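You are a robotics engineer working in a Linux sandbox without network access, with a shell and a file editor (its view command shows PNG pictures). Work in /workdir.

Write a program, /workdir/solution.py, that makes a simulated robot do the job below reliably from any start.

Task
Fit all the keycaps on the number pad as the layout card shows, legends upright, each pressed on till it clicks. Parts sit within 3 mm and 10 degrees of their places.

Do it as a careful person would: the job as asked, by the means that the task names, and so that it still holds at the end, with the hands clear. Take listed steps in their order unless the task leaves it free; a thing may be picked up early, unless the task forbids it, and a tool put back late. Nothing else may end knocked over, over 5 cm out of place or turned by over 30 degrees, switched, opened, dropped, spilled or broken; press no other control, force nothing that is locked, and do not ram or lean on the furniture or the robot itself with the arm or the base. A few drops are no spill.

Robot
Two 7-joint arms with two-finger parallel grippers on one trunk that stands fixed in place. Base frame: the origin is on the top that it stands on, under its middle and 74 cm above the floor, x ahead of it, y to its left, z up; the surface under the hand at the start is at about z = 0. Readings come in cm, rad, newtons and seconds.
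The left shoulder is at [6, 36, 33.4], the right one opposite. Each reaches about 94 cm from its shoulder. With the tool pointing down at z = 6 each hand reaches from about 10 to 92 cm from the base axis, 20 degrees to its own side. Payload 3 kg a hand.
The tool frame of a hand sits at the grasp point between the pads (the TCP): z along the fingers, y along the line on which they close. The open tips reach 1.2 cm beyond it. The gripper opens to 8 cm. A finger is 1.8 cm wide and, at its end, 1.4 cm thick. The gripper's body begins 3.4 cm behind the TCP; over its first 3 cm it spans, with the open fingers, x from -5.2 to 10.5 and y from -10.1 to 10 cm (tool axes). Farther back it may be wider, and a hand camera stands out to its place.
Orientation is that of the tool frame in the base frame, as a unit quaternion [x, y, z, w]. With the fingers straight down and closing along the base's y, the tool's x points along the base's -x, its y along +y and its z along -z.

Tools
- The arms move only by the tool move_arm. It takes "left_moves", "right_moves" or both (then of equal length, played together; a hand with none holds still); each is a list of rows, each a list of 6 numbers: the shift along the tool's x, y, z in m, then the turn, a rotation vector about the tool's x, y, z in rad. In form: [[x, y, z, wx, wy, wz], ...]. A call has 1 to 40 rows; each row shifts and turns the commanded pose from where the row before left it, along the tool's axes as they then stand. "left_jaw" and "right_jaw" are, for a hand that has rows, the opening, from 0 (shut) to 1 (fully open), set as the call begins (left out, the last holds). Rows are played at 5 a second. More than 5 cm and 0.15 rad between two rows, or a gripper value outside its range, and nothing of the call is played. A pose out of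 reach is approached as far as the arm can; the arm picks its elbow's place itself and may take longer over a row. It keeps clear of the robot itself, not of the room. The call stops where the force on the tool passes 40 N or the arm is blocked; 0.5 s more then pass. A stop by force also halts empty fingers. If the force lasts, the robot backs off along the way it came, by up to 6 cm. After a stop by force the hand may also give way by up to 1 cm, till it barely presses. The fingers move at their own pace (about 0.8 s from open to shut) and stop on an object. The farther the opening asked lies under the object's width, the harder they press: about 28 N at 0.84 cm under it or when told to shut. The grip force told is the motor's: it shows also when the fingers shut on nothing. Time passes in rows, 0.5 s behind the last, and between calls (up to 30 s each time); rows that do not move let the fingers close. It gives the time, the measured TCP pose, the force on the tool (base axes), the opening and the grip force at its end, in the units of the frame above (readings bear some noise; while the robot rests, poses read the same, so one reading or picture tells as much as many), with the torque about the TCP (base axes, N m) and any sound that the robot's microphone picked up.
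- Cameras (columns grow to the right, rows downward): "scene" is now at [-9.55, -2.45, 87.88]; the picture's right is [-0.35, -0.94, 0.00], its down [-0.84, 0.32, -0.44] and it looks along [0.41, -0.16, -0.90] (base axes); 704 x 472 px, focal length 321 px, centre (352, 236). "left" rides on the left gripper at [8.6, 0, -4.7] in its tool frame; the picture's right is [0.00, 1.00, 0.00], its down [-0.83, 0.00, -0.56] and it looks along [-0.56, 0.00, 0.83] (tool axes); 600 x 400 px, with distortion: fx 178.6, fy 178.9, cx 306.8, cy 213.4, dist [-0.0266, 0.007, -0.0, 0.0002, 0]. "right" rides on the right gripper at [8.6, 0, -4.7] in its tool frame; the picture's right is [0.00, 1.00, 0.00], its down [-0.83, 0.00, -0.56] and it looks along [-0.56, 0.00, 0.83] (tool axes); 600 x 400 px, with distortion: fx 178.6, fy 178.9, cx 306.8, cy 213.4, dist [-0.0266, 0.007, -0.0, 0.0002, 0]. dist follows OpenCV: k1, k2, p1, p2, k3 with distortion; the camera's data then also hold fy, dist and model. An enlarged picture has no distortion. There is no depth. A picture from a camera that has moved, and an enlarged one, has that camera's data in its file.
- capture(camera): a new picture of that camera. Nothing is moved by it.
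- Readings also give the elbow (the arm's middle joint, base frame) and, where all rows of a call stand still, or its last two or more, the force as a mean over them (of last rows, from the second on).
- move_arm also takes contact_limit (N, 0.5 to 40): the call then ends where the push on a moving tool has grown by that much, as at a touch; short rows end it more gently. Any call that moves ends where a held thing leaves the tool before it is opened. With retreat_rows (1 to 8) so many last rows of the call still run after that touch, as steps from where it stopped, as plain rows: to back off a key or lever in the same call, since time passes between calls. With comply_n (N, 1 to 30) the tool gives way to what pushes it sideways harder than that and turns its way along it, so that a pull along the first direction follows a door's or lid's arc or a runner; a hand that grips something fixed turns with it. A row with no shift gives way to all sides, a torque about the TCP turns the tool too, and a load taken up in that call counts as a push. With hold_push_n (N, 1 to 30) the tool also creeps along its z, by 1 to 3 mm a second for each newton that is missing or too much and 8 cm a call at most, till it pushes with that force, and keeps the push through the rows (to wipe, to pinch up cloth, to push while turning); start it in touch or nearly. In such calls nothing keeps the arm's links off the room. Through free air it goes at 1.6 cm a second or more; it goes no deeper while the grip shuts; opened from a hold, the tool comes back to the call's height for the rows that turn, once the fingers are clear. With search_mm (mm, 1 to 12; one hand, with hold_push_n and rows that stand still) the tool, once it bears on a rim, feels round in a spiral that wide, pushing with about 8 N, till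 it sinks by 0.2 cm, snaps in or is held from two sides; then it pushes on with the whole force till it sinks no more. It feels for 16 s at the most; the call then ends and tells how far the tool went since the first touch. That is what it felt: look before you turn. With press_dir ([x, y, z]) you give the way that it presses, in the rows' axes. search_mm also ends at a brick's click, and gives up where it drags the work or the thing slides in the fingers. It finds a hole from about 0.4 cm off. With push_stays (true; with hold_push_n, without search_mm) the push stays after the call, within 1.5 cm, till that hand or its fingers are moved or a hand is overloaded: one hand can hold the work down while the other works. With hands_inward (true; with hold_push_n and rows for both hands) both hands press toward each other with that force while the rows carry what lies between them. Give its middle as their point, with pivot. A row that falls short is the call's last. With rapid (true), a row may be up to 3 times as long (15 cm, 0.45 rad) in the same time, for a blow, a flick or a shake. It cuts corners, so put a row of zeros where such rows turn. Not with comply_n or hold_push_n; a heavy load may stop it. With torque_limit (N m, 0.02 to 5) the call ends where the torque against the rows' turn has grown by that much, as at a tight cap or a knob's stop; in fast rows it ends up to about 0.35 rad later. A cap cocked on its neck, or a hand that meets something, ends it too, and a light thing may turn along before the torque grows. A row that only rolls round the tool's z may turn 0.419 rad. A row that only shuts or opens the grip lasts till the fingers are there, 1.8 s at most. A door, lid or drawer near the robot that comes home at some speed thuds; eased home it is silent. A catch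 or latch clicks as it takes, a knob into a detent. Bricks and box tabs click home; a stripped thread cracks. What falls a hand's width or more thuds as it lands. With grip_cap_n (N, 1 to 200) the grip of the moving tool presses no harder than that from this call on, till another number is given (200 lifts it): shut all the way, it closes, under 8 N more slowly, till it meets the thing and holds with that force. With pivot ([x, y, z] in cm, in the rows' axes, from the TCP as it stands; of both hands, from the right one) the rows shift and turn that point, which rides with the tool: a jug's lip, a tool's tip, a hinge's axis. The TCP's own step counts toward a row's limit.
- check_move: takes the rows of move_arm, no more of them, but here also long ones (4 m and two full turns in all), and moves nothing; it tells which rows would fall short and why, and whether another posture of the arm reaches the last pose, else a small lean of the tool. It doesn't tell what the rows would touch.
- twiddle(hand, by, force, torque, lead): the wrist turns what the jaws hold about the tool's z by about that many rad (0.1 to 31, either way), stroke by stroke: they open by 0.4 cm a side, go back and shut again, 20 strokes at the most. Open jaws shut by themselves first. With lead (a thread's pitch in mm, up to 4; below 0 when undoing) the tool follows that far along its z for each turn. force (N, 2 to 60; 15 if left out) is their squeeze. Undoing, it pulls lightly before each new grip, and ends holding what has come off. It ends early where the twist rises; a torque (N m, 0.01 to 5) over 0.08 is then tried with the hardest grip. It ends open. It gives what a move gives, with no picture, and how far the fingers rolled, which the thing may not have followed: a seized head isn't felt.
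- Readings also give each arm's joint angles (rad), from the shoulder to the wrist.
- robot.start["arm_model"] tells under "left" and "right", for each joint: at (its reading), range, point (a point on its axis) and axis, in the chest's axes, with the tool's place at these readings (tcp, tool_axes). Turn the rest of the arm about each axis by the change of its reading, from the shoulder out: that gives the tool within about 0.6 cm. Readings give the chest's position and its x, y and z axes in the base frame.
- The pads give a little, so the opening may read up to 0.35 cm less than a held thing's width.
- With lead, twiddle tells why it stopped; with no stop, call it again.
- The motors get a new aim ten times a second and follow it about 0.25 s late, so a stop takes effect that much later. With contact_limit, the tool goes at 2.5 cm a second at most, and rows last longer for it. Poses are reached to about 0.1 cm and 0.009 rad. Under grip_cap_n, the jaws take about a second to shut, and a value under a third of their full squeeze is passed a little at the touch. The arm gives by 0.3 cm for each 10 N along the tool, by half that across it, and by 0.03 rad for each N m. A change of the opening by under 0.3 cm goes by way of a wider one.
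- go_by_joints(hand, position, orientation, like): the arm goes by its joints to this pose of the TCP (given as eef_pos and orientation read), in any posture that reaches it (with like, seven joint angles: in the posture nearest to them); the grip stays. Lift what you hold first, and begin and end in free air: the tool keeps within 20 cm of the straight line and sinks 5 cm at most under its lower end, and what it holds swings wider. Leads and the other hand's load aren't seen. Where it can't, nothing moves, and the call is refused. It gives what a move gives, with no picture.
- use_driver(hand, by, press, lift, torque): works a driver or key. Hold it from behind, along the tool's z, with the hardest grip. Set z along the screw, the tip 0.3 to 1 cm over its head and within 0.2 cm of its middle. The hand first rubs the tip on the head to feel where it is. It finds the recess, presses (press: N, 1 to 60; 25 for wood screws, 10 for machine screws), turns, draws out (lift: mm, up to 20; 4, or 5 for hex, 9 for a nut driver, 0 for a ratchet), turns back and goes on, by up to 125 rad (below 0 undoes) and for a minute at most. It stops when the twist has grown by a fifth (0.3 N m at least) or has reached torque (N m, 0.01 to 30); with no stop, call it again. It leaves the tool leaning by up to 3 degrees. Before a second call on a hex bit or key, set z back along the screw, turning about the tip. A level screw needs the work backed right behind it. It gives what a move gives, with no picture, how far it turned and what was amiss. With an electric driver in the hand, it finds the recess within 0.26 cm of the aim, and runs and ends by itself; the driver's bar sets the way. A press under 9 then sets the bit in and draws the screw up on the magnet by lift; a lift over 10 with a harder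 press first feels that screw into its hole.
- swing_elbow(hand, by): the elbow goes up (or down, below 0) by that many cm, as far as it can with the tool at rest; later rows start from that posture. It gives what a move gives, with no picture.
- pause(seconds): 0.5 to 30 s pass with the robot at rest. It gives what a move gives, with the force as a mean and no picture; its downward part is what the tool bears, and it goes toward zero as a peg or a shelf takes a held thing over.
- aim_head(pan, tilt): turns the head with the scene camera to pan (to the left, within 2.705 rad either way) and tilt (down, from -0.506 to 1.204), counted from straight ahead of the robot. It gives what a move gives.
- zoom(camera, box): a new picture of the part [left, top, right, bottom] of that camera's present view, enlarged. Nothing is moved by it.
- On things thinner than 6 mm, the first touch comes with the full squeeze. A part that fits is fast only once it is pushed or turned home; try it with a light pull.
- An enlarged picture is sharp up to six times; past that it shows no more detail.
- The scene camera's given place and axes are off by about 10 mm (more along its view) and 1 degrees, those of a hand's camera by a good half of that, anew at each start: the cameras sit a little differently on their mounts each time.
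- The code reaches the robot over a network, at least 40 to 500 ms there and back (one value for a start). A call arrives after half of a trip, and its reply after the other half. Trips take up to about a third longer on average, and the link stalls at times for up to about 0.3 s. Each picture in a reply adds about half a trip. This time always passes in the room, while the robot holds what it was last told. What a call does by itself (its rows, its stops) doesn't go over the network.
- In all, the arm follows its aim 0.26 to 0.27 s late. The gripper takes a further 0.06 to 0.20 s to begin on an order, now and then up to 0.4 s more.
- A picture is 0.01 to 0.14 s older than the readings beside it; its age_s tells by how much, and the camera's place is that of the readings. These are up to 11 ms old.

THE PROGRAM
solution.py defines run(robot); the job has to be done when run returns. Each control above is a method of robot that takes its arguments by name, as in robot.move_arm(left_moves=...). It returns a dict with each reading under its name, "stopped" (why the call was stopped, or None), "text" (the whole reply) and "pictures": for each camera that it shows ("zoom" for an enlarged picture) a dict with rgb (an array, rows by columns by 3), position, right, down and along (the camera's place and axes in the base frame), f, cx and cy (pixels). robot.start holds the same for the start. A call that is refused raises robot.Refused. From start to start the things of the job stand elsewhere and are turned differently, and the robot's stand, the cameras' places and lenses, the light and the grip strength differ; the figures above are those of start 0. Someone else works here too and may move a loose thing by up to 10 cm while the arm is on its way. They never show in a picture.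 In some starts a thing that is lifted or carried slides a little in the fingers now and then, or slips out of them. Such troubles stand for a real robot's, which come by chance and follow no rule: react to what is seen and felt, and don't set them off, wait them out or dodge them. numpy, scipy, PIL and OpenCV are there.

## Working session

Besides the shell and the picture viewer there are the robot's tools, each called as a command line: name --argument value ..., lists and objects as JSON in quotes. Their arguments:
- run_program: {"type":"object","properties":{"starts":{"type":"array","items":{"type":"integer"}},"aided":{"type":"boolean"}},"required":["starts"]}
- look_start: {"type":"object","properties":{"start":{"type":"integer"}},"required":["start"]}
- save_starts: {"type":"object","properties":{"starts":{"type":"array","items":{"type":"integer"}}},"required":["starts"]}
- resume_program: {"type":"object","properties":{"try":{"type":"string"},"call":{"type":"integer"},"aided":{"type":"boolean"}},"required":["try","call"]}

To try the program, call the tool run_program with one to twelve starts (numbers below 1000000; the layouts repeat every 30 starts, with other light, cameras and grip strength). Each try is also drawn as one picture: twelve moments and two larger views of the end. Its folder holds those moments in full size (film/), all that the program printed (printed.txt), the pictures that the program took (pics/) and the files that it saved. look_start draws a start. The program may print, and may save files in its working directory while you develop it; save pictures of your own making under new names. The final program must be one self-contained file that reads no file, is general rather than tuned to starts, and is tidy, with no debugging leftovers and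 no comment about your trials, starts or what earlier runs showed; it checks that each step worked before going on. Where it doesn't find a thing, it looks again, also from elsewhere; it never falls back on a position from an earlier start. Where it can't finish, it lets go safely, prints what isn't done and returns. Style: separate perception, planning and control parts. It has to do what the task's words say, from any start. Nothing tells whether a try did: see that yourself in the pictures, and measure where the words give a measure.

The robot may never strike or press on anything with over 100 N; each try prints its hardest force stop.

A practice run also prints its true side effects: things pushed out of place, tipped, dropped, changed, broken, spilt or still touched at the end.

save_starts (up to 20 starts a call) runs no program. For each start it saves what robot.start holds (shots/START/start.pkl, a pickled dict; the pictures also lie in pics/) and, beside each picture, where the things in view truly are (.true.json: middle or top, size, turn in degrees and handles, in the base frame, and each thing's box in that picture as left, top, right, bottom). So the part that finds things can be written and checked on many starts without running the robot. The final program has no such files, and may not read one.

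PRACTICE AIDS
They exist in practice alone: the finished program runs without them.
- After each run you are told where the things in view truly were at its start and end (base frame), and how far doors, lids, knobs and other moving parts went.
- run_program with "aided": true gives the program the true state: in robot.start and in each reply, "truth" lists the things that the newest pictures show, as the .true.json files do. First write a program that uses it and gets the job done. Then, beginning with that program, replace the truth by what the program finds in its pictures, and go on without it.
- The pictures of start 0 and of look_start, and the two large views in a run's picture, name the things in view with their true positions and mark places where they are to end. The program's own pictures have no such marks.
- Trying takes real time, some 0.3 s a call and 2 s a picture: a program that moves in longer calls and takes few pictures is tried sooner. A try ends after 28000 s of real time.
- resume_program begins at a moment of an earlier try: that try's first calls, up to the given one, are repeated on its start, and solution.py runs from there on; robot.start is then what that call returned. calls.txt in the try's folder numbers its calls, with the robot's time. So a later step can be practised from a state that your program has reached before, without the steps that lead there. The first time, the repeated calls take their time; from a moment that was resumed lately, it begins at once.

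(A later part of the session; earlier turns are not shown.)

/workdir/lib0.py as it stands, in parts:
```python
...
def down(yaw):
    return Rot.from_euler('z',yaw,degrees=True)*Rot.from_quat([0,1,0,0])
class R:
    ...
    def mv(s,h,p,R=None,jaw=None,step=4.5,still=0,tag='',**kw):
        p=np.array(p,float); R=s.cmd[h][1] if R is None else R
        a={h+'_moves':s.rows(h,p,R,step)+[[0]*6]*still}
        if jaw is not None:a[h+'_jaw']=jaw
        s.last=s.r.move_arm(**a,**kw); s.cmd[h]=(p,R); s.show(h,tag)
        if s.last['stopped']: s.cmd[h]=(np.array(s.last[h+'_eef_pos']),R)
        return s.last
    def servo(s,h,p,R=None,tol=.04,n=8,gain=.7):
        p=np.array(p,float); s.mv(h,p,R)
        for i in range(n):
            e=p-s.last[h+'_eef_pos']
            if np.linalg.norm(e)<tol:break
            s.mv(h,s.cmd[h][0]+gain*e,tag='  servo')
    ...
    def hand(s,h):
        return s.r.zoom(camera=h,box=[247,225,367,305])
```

View /workdir/runs/013_start181/film.png

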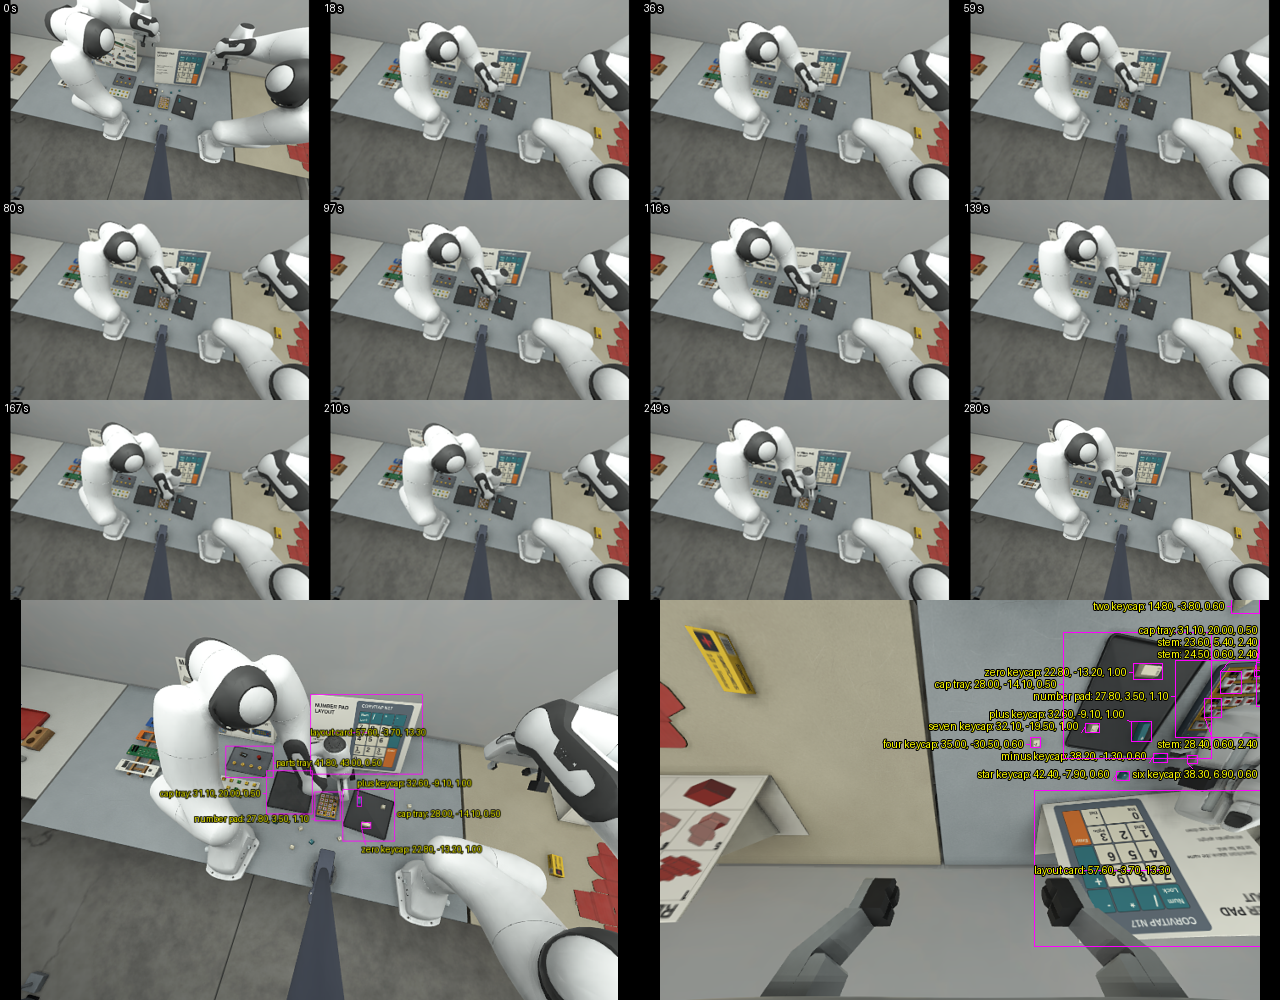

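```bash
cd /workdir; sed -i "s/if s.last\['stopped'\]: s.cmd\[h\]=(np.array(s.last\[h+'_eef_pos'\]),R)/if s.last['stopped'] and 'measured' in s.last['stopped']: s.cmd[h]=(np.array(s.last[h+'_eef_pos']),Rot.from_quat(s.last[h+'_orientation']))/" lib0.py; cat lib0.py > solution.py; cat >> solution.py <<'EOF'
import json
def run(robot):
    r=R(robot); h='left'; f=open('log.txt','w')
    def get(n):
        return ([t for t in r.last['truth'] if t['name']==n]+[None])[0]
    cur=['six keycap']
    def show(s,h,tag=''):
        L=s.last; t=get(cur[0])
        extra=[l for l in L['text'].split('\n') if not any(l.startswith(k) for k in('t:','left','right','chest','head'))]
        if tag or extra: print(tag,'cz %.2f'%s.cmd[h][0][2],L[h+'_eef_pos'],'F',L[h+'_wrist_force'],'o',L[h+'_opening'],t and (t['centre'],t['foot_top_z'],t['yaw'],t['tilt']),extra or '',file=f,flush=True)
    R.show=show
    rng=np.random.default_rng(int(robot.start['pictures']['scene']['f']*10))
    p=r.cmd[h][0]; r.mv(h,[p[0],p[1],36]); r.mv(h,[30,8,36]); r.mv(h,[36,5,10],down(0),jaw=.35)
    q=r.cmd['right'][0]; r.mv('right',[q[0],q[1],36]); r.mv('right',[35,-45,36])
    def slot(c,rr): return np.array([27.4+(2-rr)*1.905,3.5-(c-1.5)*1.905,0])
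    tilt=Rot.from_euler('y',15,degrees=True); V=np.array([-.7,0,1.2])
    for n,c,rr in [('six',2,2),('minus',3,0),('five',0,1)]:
        cur[0]=n+' keycap'; r.last=robot.capture(camera='scene'); t=get(cur[0])
        if t is None: continue
        x,y,_=t['centre']; yaw=(t['yaw']+45)%90-45
        Rr=down(yaw)*tilt; p=np.array([x,y,.8])-Rr.apply(V)
        r.mv(h,r.cmd[h][0]*[1,1,0]+[0,0,8],jaw=.35)
        r.mv(h,p+[0,0,6],Rr,step=3); r.mv(h,p+[0,0,1.5],step=1.5);r.mv(h,p,step=.4);r.servo(h,p,tol=.07,n=2)
        L=r.mv(h,r.cmd[h][0],jaw=0,still=3,grip_cap_n=7,tag='grip')
        rel=Rr.inv().apply(np.array([x,y,0])-L[h+'_eef_pos']); rel[1]=0
        if r.mv(h,r.cmd[h][0]+[0,0,5],step=1,tag='lift')['stopped']: continue
        r.hand(h)
        off=np.r_[rng.normal(0,1,2),0]; off*=rng.choice([0,.1,.2,.3])/np.linalg.norm(off)
        Rr=down(0)*tilt; T=slot(c,rr)+off-Rr.apply(rel)
        print('=====',n,'slot',slot(c,rr),'off',off.round(2),'tcp for cap bottom z=0',T.round(2),file=f)
        r.mv(h,T+[0,0,4],Rr,step=2); r.servo(h,T+[0,0,2.5],n=3,tol=.06); r.show(h,'hover')
        for i in range(16):
            r.mv(h,r.cmd[h][0]-[0,0,.12],still=2,tag='down')
            if r.last[h+'_wrist_force'][2]>(12 if n!='minus' else 3) or r.last['stopped']:break
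        r.hand(h)
        r.mv(h,r.cmd[h][0]+[0,0,max(0,r.last[h+'_wrist_force'][2]*.03)],still=2,tag='ease')
        r.mv(h,r.cmd[h][0],jaw=.25,still=2,tag='open')
        r.mv(h,r.cmd[h][0]+[0,0,2],step=.5,tag='up');r.hand(h)
        r.mv(h,slot(c,rr)+[0,0,5.2],down(0),jaw=0,step=1,grip_cap_n=200,still=3,tag='over')
        for i in range(12):
            r.mv(h,r.cmd[h][0]-[0,0,.2],still=2,tag='press')
            if r.last[h+'_wrist_force'][2]>24 or r.last['stopped']:break
        r.mv(h,slot(c,rr)+[0,0,6],step=.5,tag='up');r.hand(h)
EOF
```

```text
(no output)
```

run_program --starts '[91,151,211,241]' --aided true

```text
start 91: the program ran to its end; ended at 152 s after 114 calls; force stops 0; side effects: none; picture: runs/014_start91/film.png
truly, at the start (base frame, cm): number pad middle [27.8, 3.5, 1.1], turned -90.0 degrees; num lock keycap middle [16.2, 23.0, 0.6], turned 180.0 degrees; slash keycap middle [11.3, 6.8, 0.6], turned -29.0 degrees; star keycap middle [42.4, -7.9, 0.6], turned 83.0 degrees; minus keycap middle [38.9, -0.9, 0.6], turned 103.0 degrees; seven keycap middle [32.1, -19.5, 1.0], turned 179.0 degrees; eight keycap middle [43.0, 12.8, 0.6], turned 95.0 degrees; nine keycap middle [33.4, 12.6, 1.0], turned -59.0 degrees; plus keycap middle [32.6, -9.1, 1.0], turned -85.0 degrees; four keycap middle [35.0, -30.5, 0.6], turned -173.0 degrees; five keycap middle [15.6, 12.4, 0.6], turned -148.0 degrees; six keycap middle [38.3, 6.9, 0.6], turned -85.0 degrees; one keycap middle [7.6, 13.8, 0.6], turned -14.0 degrees; two keycap middle [14.8, -3.8, 0.6], turned -56.0 degrees; three keycap middle [43.9, 26.3, 0.6], turned 169.0 degrees; enter keycap middle [35.6, 17.1, 1.0], turned 110.0 degrees
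truly, at the end (base frame, cm): number pad middle [27.8, 3.3, 1.1], turned -89.0 degrees; num lock keycap middle [16.2, 23.0, 0.6], turned 180.0 degrees; slash keycap middle [11.3, 6.8, 0.6], turned -29.0 degrees; star keycap middle [42.4, -7.9, 0.6], turned 83.0 degrees; minus keycap middle [30.1, 0.8, 2.6], turned 67.0 degrees; seven keycap middle [32.1, -19.5, 1.0], turned 179.0 degrees; eight keycap middle [43.0, 12.8, 0.6], turned 95.0 degrees; nine keycap middle [33.4, 12.6, 1.0], turned -59.0 degrees; plus keycap middle [32.6, -9.1, 1.0], turned -85.0 degrees; four keycap middle [35.0, -30.5, 0.6], turned -173.0 degrees; five keycap middle [29.0, 9.4, 0.6], turned -147.0 degrees; six keycap middle [28.2, 2.2, 2.8], turned -89.0 degrees; one keycap middle [7.6, 13.8, 0.6], turned -14.0 degrees; two keycap middle [14.8, -3.8, 0.6], turned -56.0 degrees; three keycap middle [43.9, 26.3, 0.6], turned 169.0 degrees; enter keycap middle [35.6, 17.1, 1.0], turned 110.0 degrees

start 151: the program ran to its end; ended at 132 s after 109 calls; force stops 0; side effects: none; picture: runs/014_start151/film.png
truly, at the start (base frame, cm): number pad middle [27.8, 3.5, 1.1], turned -90.0 degrees; num lock keycap middle [16.2, 23.0, 0.6], turned -180.0 degrees; slash keycap middle [11.3, 6.8, 0.6], turned -29.0 degrees; star keycap middle [42.4, -7.9, 0.6], turned 83.0 degrees; minus keycap middle [38.9, -0.9, 0.6], turned 103.0 degrees; seven keycap middle [32.1, -19.5, 1.0], turned 179.0 degrees; eight keycap middle [43.0, 12.8, 0.6], turned 95.0 degrees; nine keycap middle [33.4, 12.6, 1.0], turned -59.0 degrees; plus keycap middle [32.6, -9.1, 1.0], turned -85.0 degrees; four keycap middle [35.0, -30.5, 0.6], turned -173.0 degrees; five keycap middle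 [15.6, 12.4, 0.6], turned -148.0 degrees; six keycap middle [38.3, 6.9, 0.6], turned -85.0 degrees; one keycap middle [7.6, 13.8, 0.6], turned -14.0 degrees; two keycap middle [14.8, -3.8, 0.6], turned -56.0 degrees; three keycap middle [43.9, 26.3, 0.6], turned 169.0 degrees; enter keycap middle [35.6, 17.1, 1.0], turned 110.0 degrees
truly, at the end (base frame, cm): number pad middle [27.8, 3.5, 1.1], turned -90.0 degrees; num lock keycap middle [16.2, 23.0, 0.6], turned -180.0 degrees; slash keycap middle [11.3, 6.8, 0.6], turned -29.0 degrees; star keycap middle [42.4, -7.9, 0.6], turned 83.0 degrees; minus keycap middle [31.2, 0.6, 2.8], turned 90.0 degrees; seven keycap middle [32.1, -19.5, 1.0], turned 179.0 degrees; eight keycap middle [43.0, 12.8, 0.6], turned 95.0 degrees; nine keycap middle [33.4, 12.6, 1.0], turned -59.0 degrees; plus keycap middle [32.6, -9.1, 1.0], turned -85.0 degrees; four keycap middle [35.0, -30.5, 0.6], turned -173.0 degrees; five keycap middle [28.5, 6.5, 2.8], turned -180.0 degrees; six keycap middle [27.4, 2.5, 2.8], turned -88.0 degrees; one keycap middle [7.6, 13.8, 0.6], turned -14.0 degrees; two keycap middle [14.8, -3.8, 0.6], turned -56.0 degrees; three keycap middle [43.9, 26.3, 0.6], turned 169.0 degrees; enter keycap middle [35.6, 17.1, 1.0], turned 110.0 degrees

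start 211: the program ran to its end; ended at 109 s after 79 calls; force stops 1, the hardest at 40 N; side effects: none; picture: runs/014_start211/film.png
truly, at the start (base frame, cm): number pad middle [27.8, 3.5, 1.1], turned -90.0 degrees; num lock keycap middle [16.2, 23.0, 0.6], turned -180.0 degrees; slash keycap middle [11.3, 6.8, 0.6], turned -29.0 degrees; star keycap middle [42.4, -7.9, 0.6], turned 83.0 degrees; minus keycap middle [38.9, -0.9, 0.6], turned 103.0 degrees; seven keycap middle [32.1, -19.5, 1.0], turned 179.0 degrees; eight keycap middle [43.0, 12.8, 0.6], turned 95.0 degrees; nine keycap middle [33.4, 12.6, 1.0], turned -59.0 degrees; plus keycap middle [32.6, -9.1, 1.0], turned -85.0 degrees; four keycap middle [35.0, -30.5, 0.6], turned -173.0 degrees; five keycap middle [15.6, 12.4, 0.6], turned -148.0 degrees; six keycap middle [38.3, 6.9, 0.6], turned -85.0 degrees; one keycap middle [7.6, 13.8, 0.6], turned -14.0 degrees; two keycap middle [14.8, -3.8, 0.6], turned -56.0 degrees; three keycap middle [43.9, 26.3, 0.6], turned 169.0 degrees; enter keycap middle [35.6, 17.1, 1.0], turned 110.0 degrees
truly, at the end (base frame, cm): number pad middle [27.8, 3.5, 1.1], turned -90.0 degrees; num lock keycap middle [16.2, 23.0, 0.6], turned -180.0 degrees; slash keycap middle [11.3, 6.8, 0.6], turned -29.0 degrees; star keycap middle [42.4, -7.9, 0.6], turned 83.0 degrees; minus keycap middle [29.7, 0.7, 2.4], turned 90.0 degrees; seven keycap middle [32.1, -19.5, 1.0], turned 179.0 degrees; eight keycap middle [43.0, 12.8, 0.6], turned 95.0 degrees; nine keycap middle [33.4, 12.6, 1.0], turned -59.0 degrees; plus keycap middle [32.6, -9.1, 1.0], turned -85.0 degrees; four keycap middle [35.0, -30.5, 0.6], turned -173.0 degrees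; five keycap middle [29.3, 6.4, 2.8], turned 180.0 degrees; six keycap middle [38.3, 6.9, 0.6], turned -85.0 degrees; one keycap middle [7.6, 13.8, 0.6], turned -14.0 degrees; two keycap middle [14.8, -3.8, 0.6], turned -56.0 degrees; three keycap middle [43.9, 26.3, 0.6], turned 169.0 degrees; enter keycap middle [35.6, 17.1, 1.0], turned 110.0 degrees
truly, parts that move: stem slides from 0 (shut) to 4 (open) mm: -0 at the start, -0 to 3.2 on the way, -0 at the end

start 241: the program ran to its end; ended at 136 s after 117 calls; force stops 2, the hardest at 40 N; side effects: none; picture: runs/014_start241/film.png
truly, at the start (base frame, cm): number pad middle [27.8, 3.5, 1.1], turned -90.0 degrees; num lock keycap middle [16.2, 23.0, 0.6], turned -180.0 degrees; slash keycap middle [11.3, 6.8, 0.6], turned -29.0 degrees; star keycap middle [42.4, -7.9, 0.6], turned 83.0 degrees; minus keycap middle [38.9, -0.9, 0.6], turned 103.0 degrees; seven keycap middle [32.1, -19.5, 1.0], turned 179.0 degrees; eight keycap middle [43.0, 12.8, 0.6], turned 95.0 degrees; nine keycap middle [33.4, 12.6, 1.0], turned -59.0 degrees; plus keycap middle [32.6, -9.1, 1.0], turned -85.0 degrees; four keycap middle [35.0, -30.5, 0.6], turned -173.0 degrees; five keycap middle [15.6, 12.4, 0.6], turned -148.0 degrees; six keycap middle [38.3, 6.9, 0.6], turned -85.0 degrees; one keycap middle [7.6, 13.8, 0.6], turned -14.0 degrees; two keycap middle [14.8, -3.8, 0.6], turned -56.0 degrees; three keycap middle [43.9, 26.3, 0.6], turned 169.0 degrees; enter keycap middle [35.6, 17.1, 1.0], turned 110.0 degrees
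truly, at the end (base frame, cm): number pad middle [27.8, 3.5, 1.1], turned -90.0 degrees; num lock keycap middle [16.2, 23.0, 0.6], turned -180.0 degrees; slash keycap middle [11.3, 6.8, 0.6], turned -29.0 degrees; star keycap middle [42.4, -7.9, 0.6], turned 83.0 degrees; minus keycap middle [29.6, 0.7, 2.4], turned 92.0 degrees; seven keycap middle [32.1, -19.5, 1.0], turned 179.0 degrees; eight keycap middle [43.0, 12.8, 0.6], turned 95.0 degrees; nine keycap middle [33.4, 12.6, 1.0], turned -59.0 degrees; plus keycap middle [32.6, -9.1, 1.0], turned -85.0 degrees; four keycap middle [35.0, -30.5, 0.6], turned -173.0 degrees; five keycap middle [29.3, 6.4, 2.8], turned 180.0 degrees; six keycap middle [27.4, 2.5, 2.8], turned -89.0 degrees; one keycap middle [7.6, 13.8, 0.6], turned -14.0 degrees; two keycap middle [14.8, -3.8, 0.6], turned -56.0 degrees; three keycap middle [43.9, 26.3, 0.6], turned 169.0 degrees; enter keycap middle [35.6, 17.1, 1.0], turned 110.0 degrees
```

```bash
cd /workdir; ls; ls runs; cat solution.py | sed -n 1,200p
```

```text
an1.py
geo1.py
geo2.py
lib0.py
mont.py
pics
runs
shots
solution.py
start0
x1.npy
002_start1
004_start1
005_start1
006_start1
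007_start1
008_start1
009_start1
009_start31
009_start61
009_start91
010_start1
011_start1
012_start1
013_start1
013_start121
013_start151
013_start181
013_start211
013_start241
013_start271
013_start31
013_start61
013_start91
014_start151
014_start211
014_start241
014_start91
import numpy as np, pickle, time
from scipy.spatial.transform import Rotation as Rot
def down(yaw):
    return Rot.from_euler('z',yaw,degrees=True)*Rot.from_quat([0,1,0,0])
class R:
    def __init__(s,robot):
        s.r=robot; s.last=robot.start
        s.cmd={h:(np.array(robot.start[h+'_eef_pos']),Rot.from_quat(robot.start[h+'_orientation'])) for h in('left','right')}
    def rows(s,h,p,R,step=4.5,ang=0.14):
        p0,R0=s.cmd[h]
        dv=(R0.inv()*R).as_rotvec()
        n=int(max(1,np.ceil(np.linalg.norm(p-p0)/step),np.ceil(np.linalg.norm(dv)/ang)))
        out=[];Rc=R0
        for i in range(n):
            out.append(list(Rc.inv().apply((p-p0)/n)/100)+list(dv/n))
            Rc=Rc*Rot.from_rotvec(dv/n)
        return [[float(x) for x in r] for r in out]
    def go(s,h,p,R,jaw=None,step=4.5,**kw):
        p=np.array(p,float)
        a={h+'_moves':s.rows(h,p,R,step)}
        if jaw is not None:a[h+'_jaw']=jaw
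        s.last=s.r.move_arm(**a,**kw); s.cmd[h]=(p,R)
        L=s.last
        print(h,p,'->',L[h+'_eef_pos'],L[h+'_orientation'],L[h+'_wrist_force'],L[h+'_opening'],L['stopped'],L['t'],list(L.get('pictures',{})))
        return L
    def show(s,h,tag=''):
        L=s.last; e=(Rot.from_quat(L[h+'_orientation'])*s.cmd[h][1].inv()).as_rotvec()
        extra=[l for l in L['text'].split('\n') if not any(l.startswith(k) for k in('t:','left','right','chest','head'))]
        print(tag,'cmd',s.cmd[h][0].round(2),'pos',L[h+'_eef_pos'],'rot',e.round(3),'F',L[h+'_wrist_force'],'open',L[h+'_opening'],L[h+'_gripper_force'],L['stopped'],L['t'],extra)
    def mv(s,h,p,R=None,jaw=None,step=4.5,still=0,tag='',**kw):
        p=np.array(p,float); R=s.cmd[h][1] if R is None else R
        a={h+'_moves':s.rows(h,p,R,step)+[[0]*6]*still}
        if jaw is not None:a[h+'_jaw']=jaw
        s.last=s.r.move_arm(**a,**kw); s.cmd[h]=(p,R); s.show(h,tag)
        if s.last['stopped'] and 'measured' in s.last['stopped']: s.cmd[h]=(np.array(s.last[h+'_eef_pos']),Rot.from_quat(s.last[h+'_orientation']))
        return s.last
    def servo(s,h,p,R=None,tol=.04,n=8,gain=.7):
        p=np.array(p,float); s.mv(h,p,R)
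        for i in range(n):
            e=p-s.last[h+'_eef_pos']
            if np.linalg.norm(e)<tol:break
            s.mv(h,s.cmd[h][0]+gain*e,tag='  servo')
    def dither(s,h,amp=.4,n=24):
        k=np.arange(n+1); a=amp*(1-k/n)*np.minimum(1,k/2)
        P=np.c_[a*np.cos(k*1.57),a*np.sin(k*1.57),a*np.cos(k*1.1+1)]
        s.last=s.r.move_arm(**{h+'_moves':[[float(x) for x in np.r_[d/100,0,0,0]] for d in np.diff(P,axis=0)]}); s.show(h,'  dither')
    def hand(s,h):
        return s.r.zoom(camera=h,box=[247,225,367,305])
import json
def run(robot):
    r=R(robot); h='left'; f=open('log.txt','w')
    def get(n):
        return ([t for t in r.last['truth'] if t['name']==n]+[None])[0]
    cur=['six keycap']
    def show(s,h,tag=''):
        L=s.last; t=get(cur[0])
        extra=[l for l in L['text'].split('\n') if not any(l.startswith(k) for k in('t:','left','right','chest','head'))]
        if tag or extra: print(tag,'cz %.2f'%s.cmd[h][0][2],L[h+'_eef_pos'],'F',L[h+'_wrist_force'],'o',L[h+'_opening'],t and (t['centre'],t['foot_top_z'],t['yaw'],t['tilt']),extra or '',file=f,flush=True)
    R.show=show
    rng=np.random.default_rng(int(robot.start['pictures']['scene']['f']*10))
    p=r.cmd[h][0]; r.mv(h,[p[0],p[1],36]); r.mv(h,[30,8,36]); r.mv(h,[36,5,10],down(0),jaw=.35)
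    q=r.cmd['right'][0]; r.mv('right',[q[0],q[1],36]); r.mv('right',[35,-45,36])
    def slot(c,rr): return np.array([27.4+(2-rr)*1.905,3.5-(c-1.5)*1.905,0])
    tilt=Rot.from_euler('y',15,degrees=True); V=np.array([-.7,0,1.2])
    for n,c,rr in [('six',2,2),('minus',3,0),('five',0,1)]:
        cur[0]=n+' keycap'; r.last=robot.capture(camera='scene'); t=get(cur[0])
        if t is None: continue
        x,y,_=t['centre']; yaw=(t['yaw']+45)%90-45
        Rr=down(yaw)*tilt; p=np.array([x,y,.8])-Rr.apply(V)
        r.mv(h,r.cmd[h][0]*[1,1,0]+[0,0,8],jaw=.35)
        r.mv(h,p+[0,0,6],Rr,step=3); r.mv(h,p+[0,0,1.5],step=1.5);r.mv(h,p,step=.4);r.servo(h,p,tol=.07,n=2)
        L=r.mv(h,r.cmd[h][0],jaw=0,still=3,grip_cap_n=7,tag='grip')
        rel=Rr.inv().apply(np.array([x,y,0])-L[h+'_eef_pos']); rel[1]=0
        if r.mv(h,r.cmd[h][0]+[0,0,5],step=1,tag='lift')['stopped']: continue
        r.hand(h)
        off=np.r_[rng.normal(0,1,2),0]; off*=rng.choice([0,.1,.2,.3])/np.linalg.norm(off)
        Rr=down(0)*tilt; T=slot(c,rr)+off-Rr.apply(rel)
        print('=====',n,'slot',slot(c,rr),'off',off.round(2),'tcp for cap bottom z=0',T.round(2),file=f)
        r.mv(h,T+[0,0,4],Rr,step=2); r.servo(h,T+[0,0,2.5],n=3,tol=.06); r.show(h,'hover')
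        for i in range(16):
            r.mv(h,r.cmd[h][0]-[0,0,.12],still=2,tag='down')
            if r.last[h+'_wrist_force'][2]>(12 if n!='minus' else 3) or r.last['stopped']:break
        r.hand(h)
        r.mv(h,r.cmd[h][0]+[0,0,max(0,r.last[h+'_wrist_force'][2]*.03)],still=2,tag='ease')
        r.mv(h,r.cmd[h][0],jaw=.25,still=2,tag='open')
        r.mv(h,r.cmd[h][0]+[0,0,2],step=.5,tag='up');r.hand(h)
        r.mv(h,slot(c,rr)+[0,0,5.2],down(0),jaw=0,step=1,grip_cap_n=200,still=3,tag='over')
        for i in range(12):
            r.mv(h,r.cmd[h][0]-[0,0,.2],still=2,tag='press')
            if r.last[h+'_wrist_force'][2]>24 or r.last['stopped']:break
        r.mv(h,slot(c,rr)+[0,0,6],step=.5,tag='up');r.hand(h)
```

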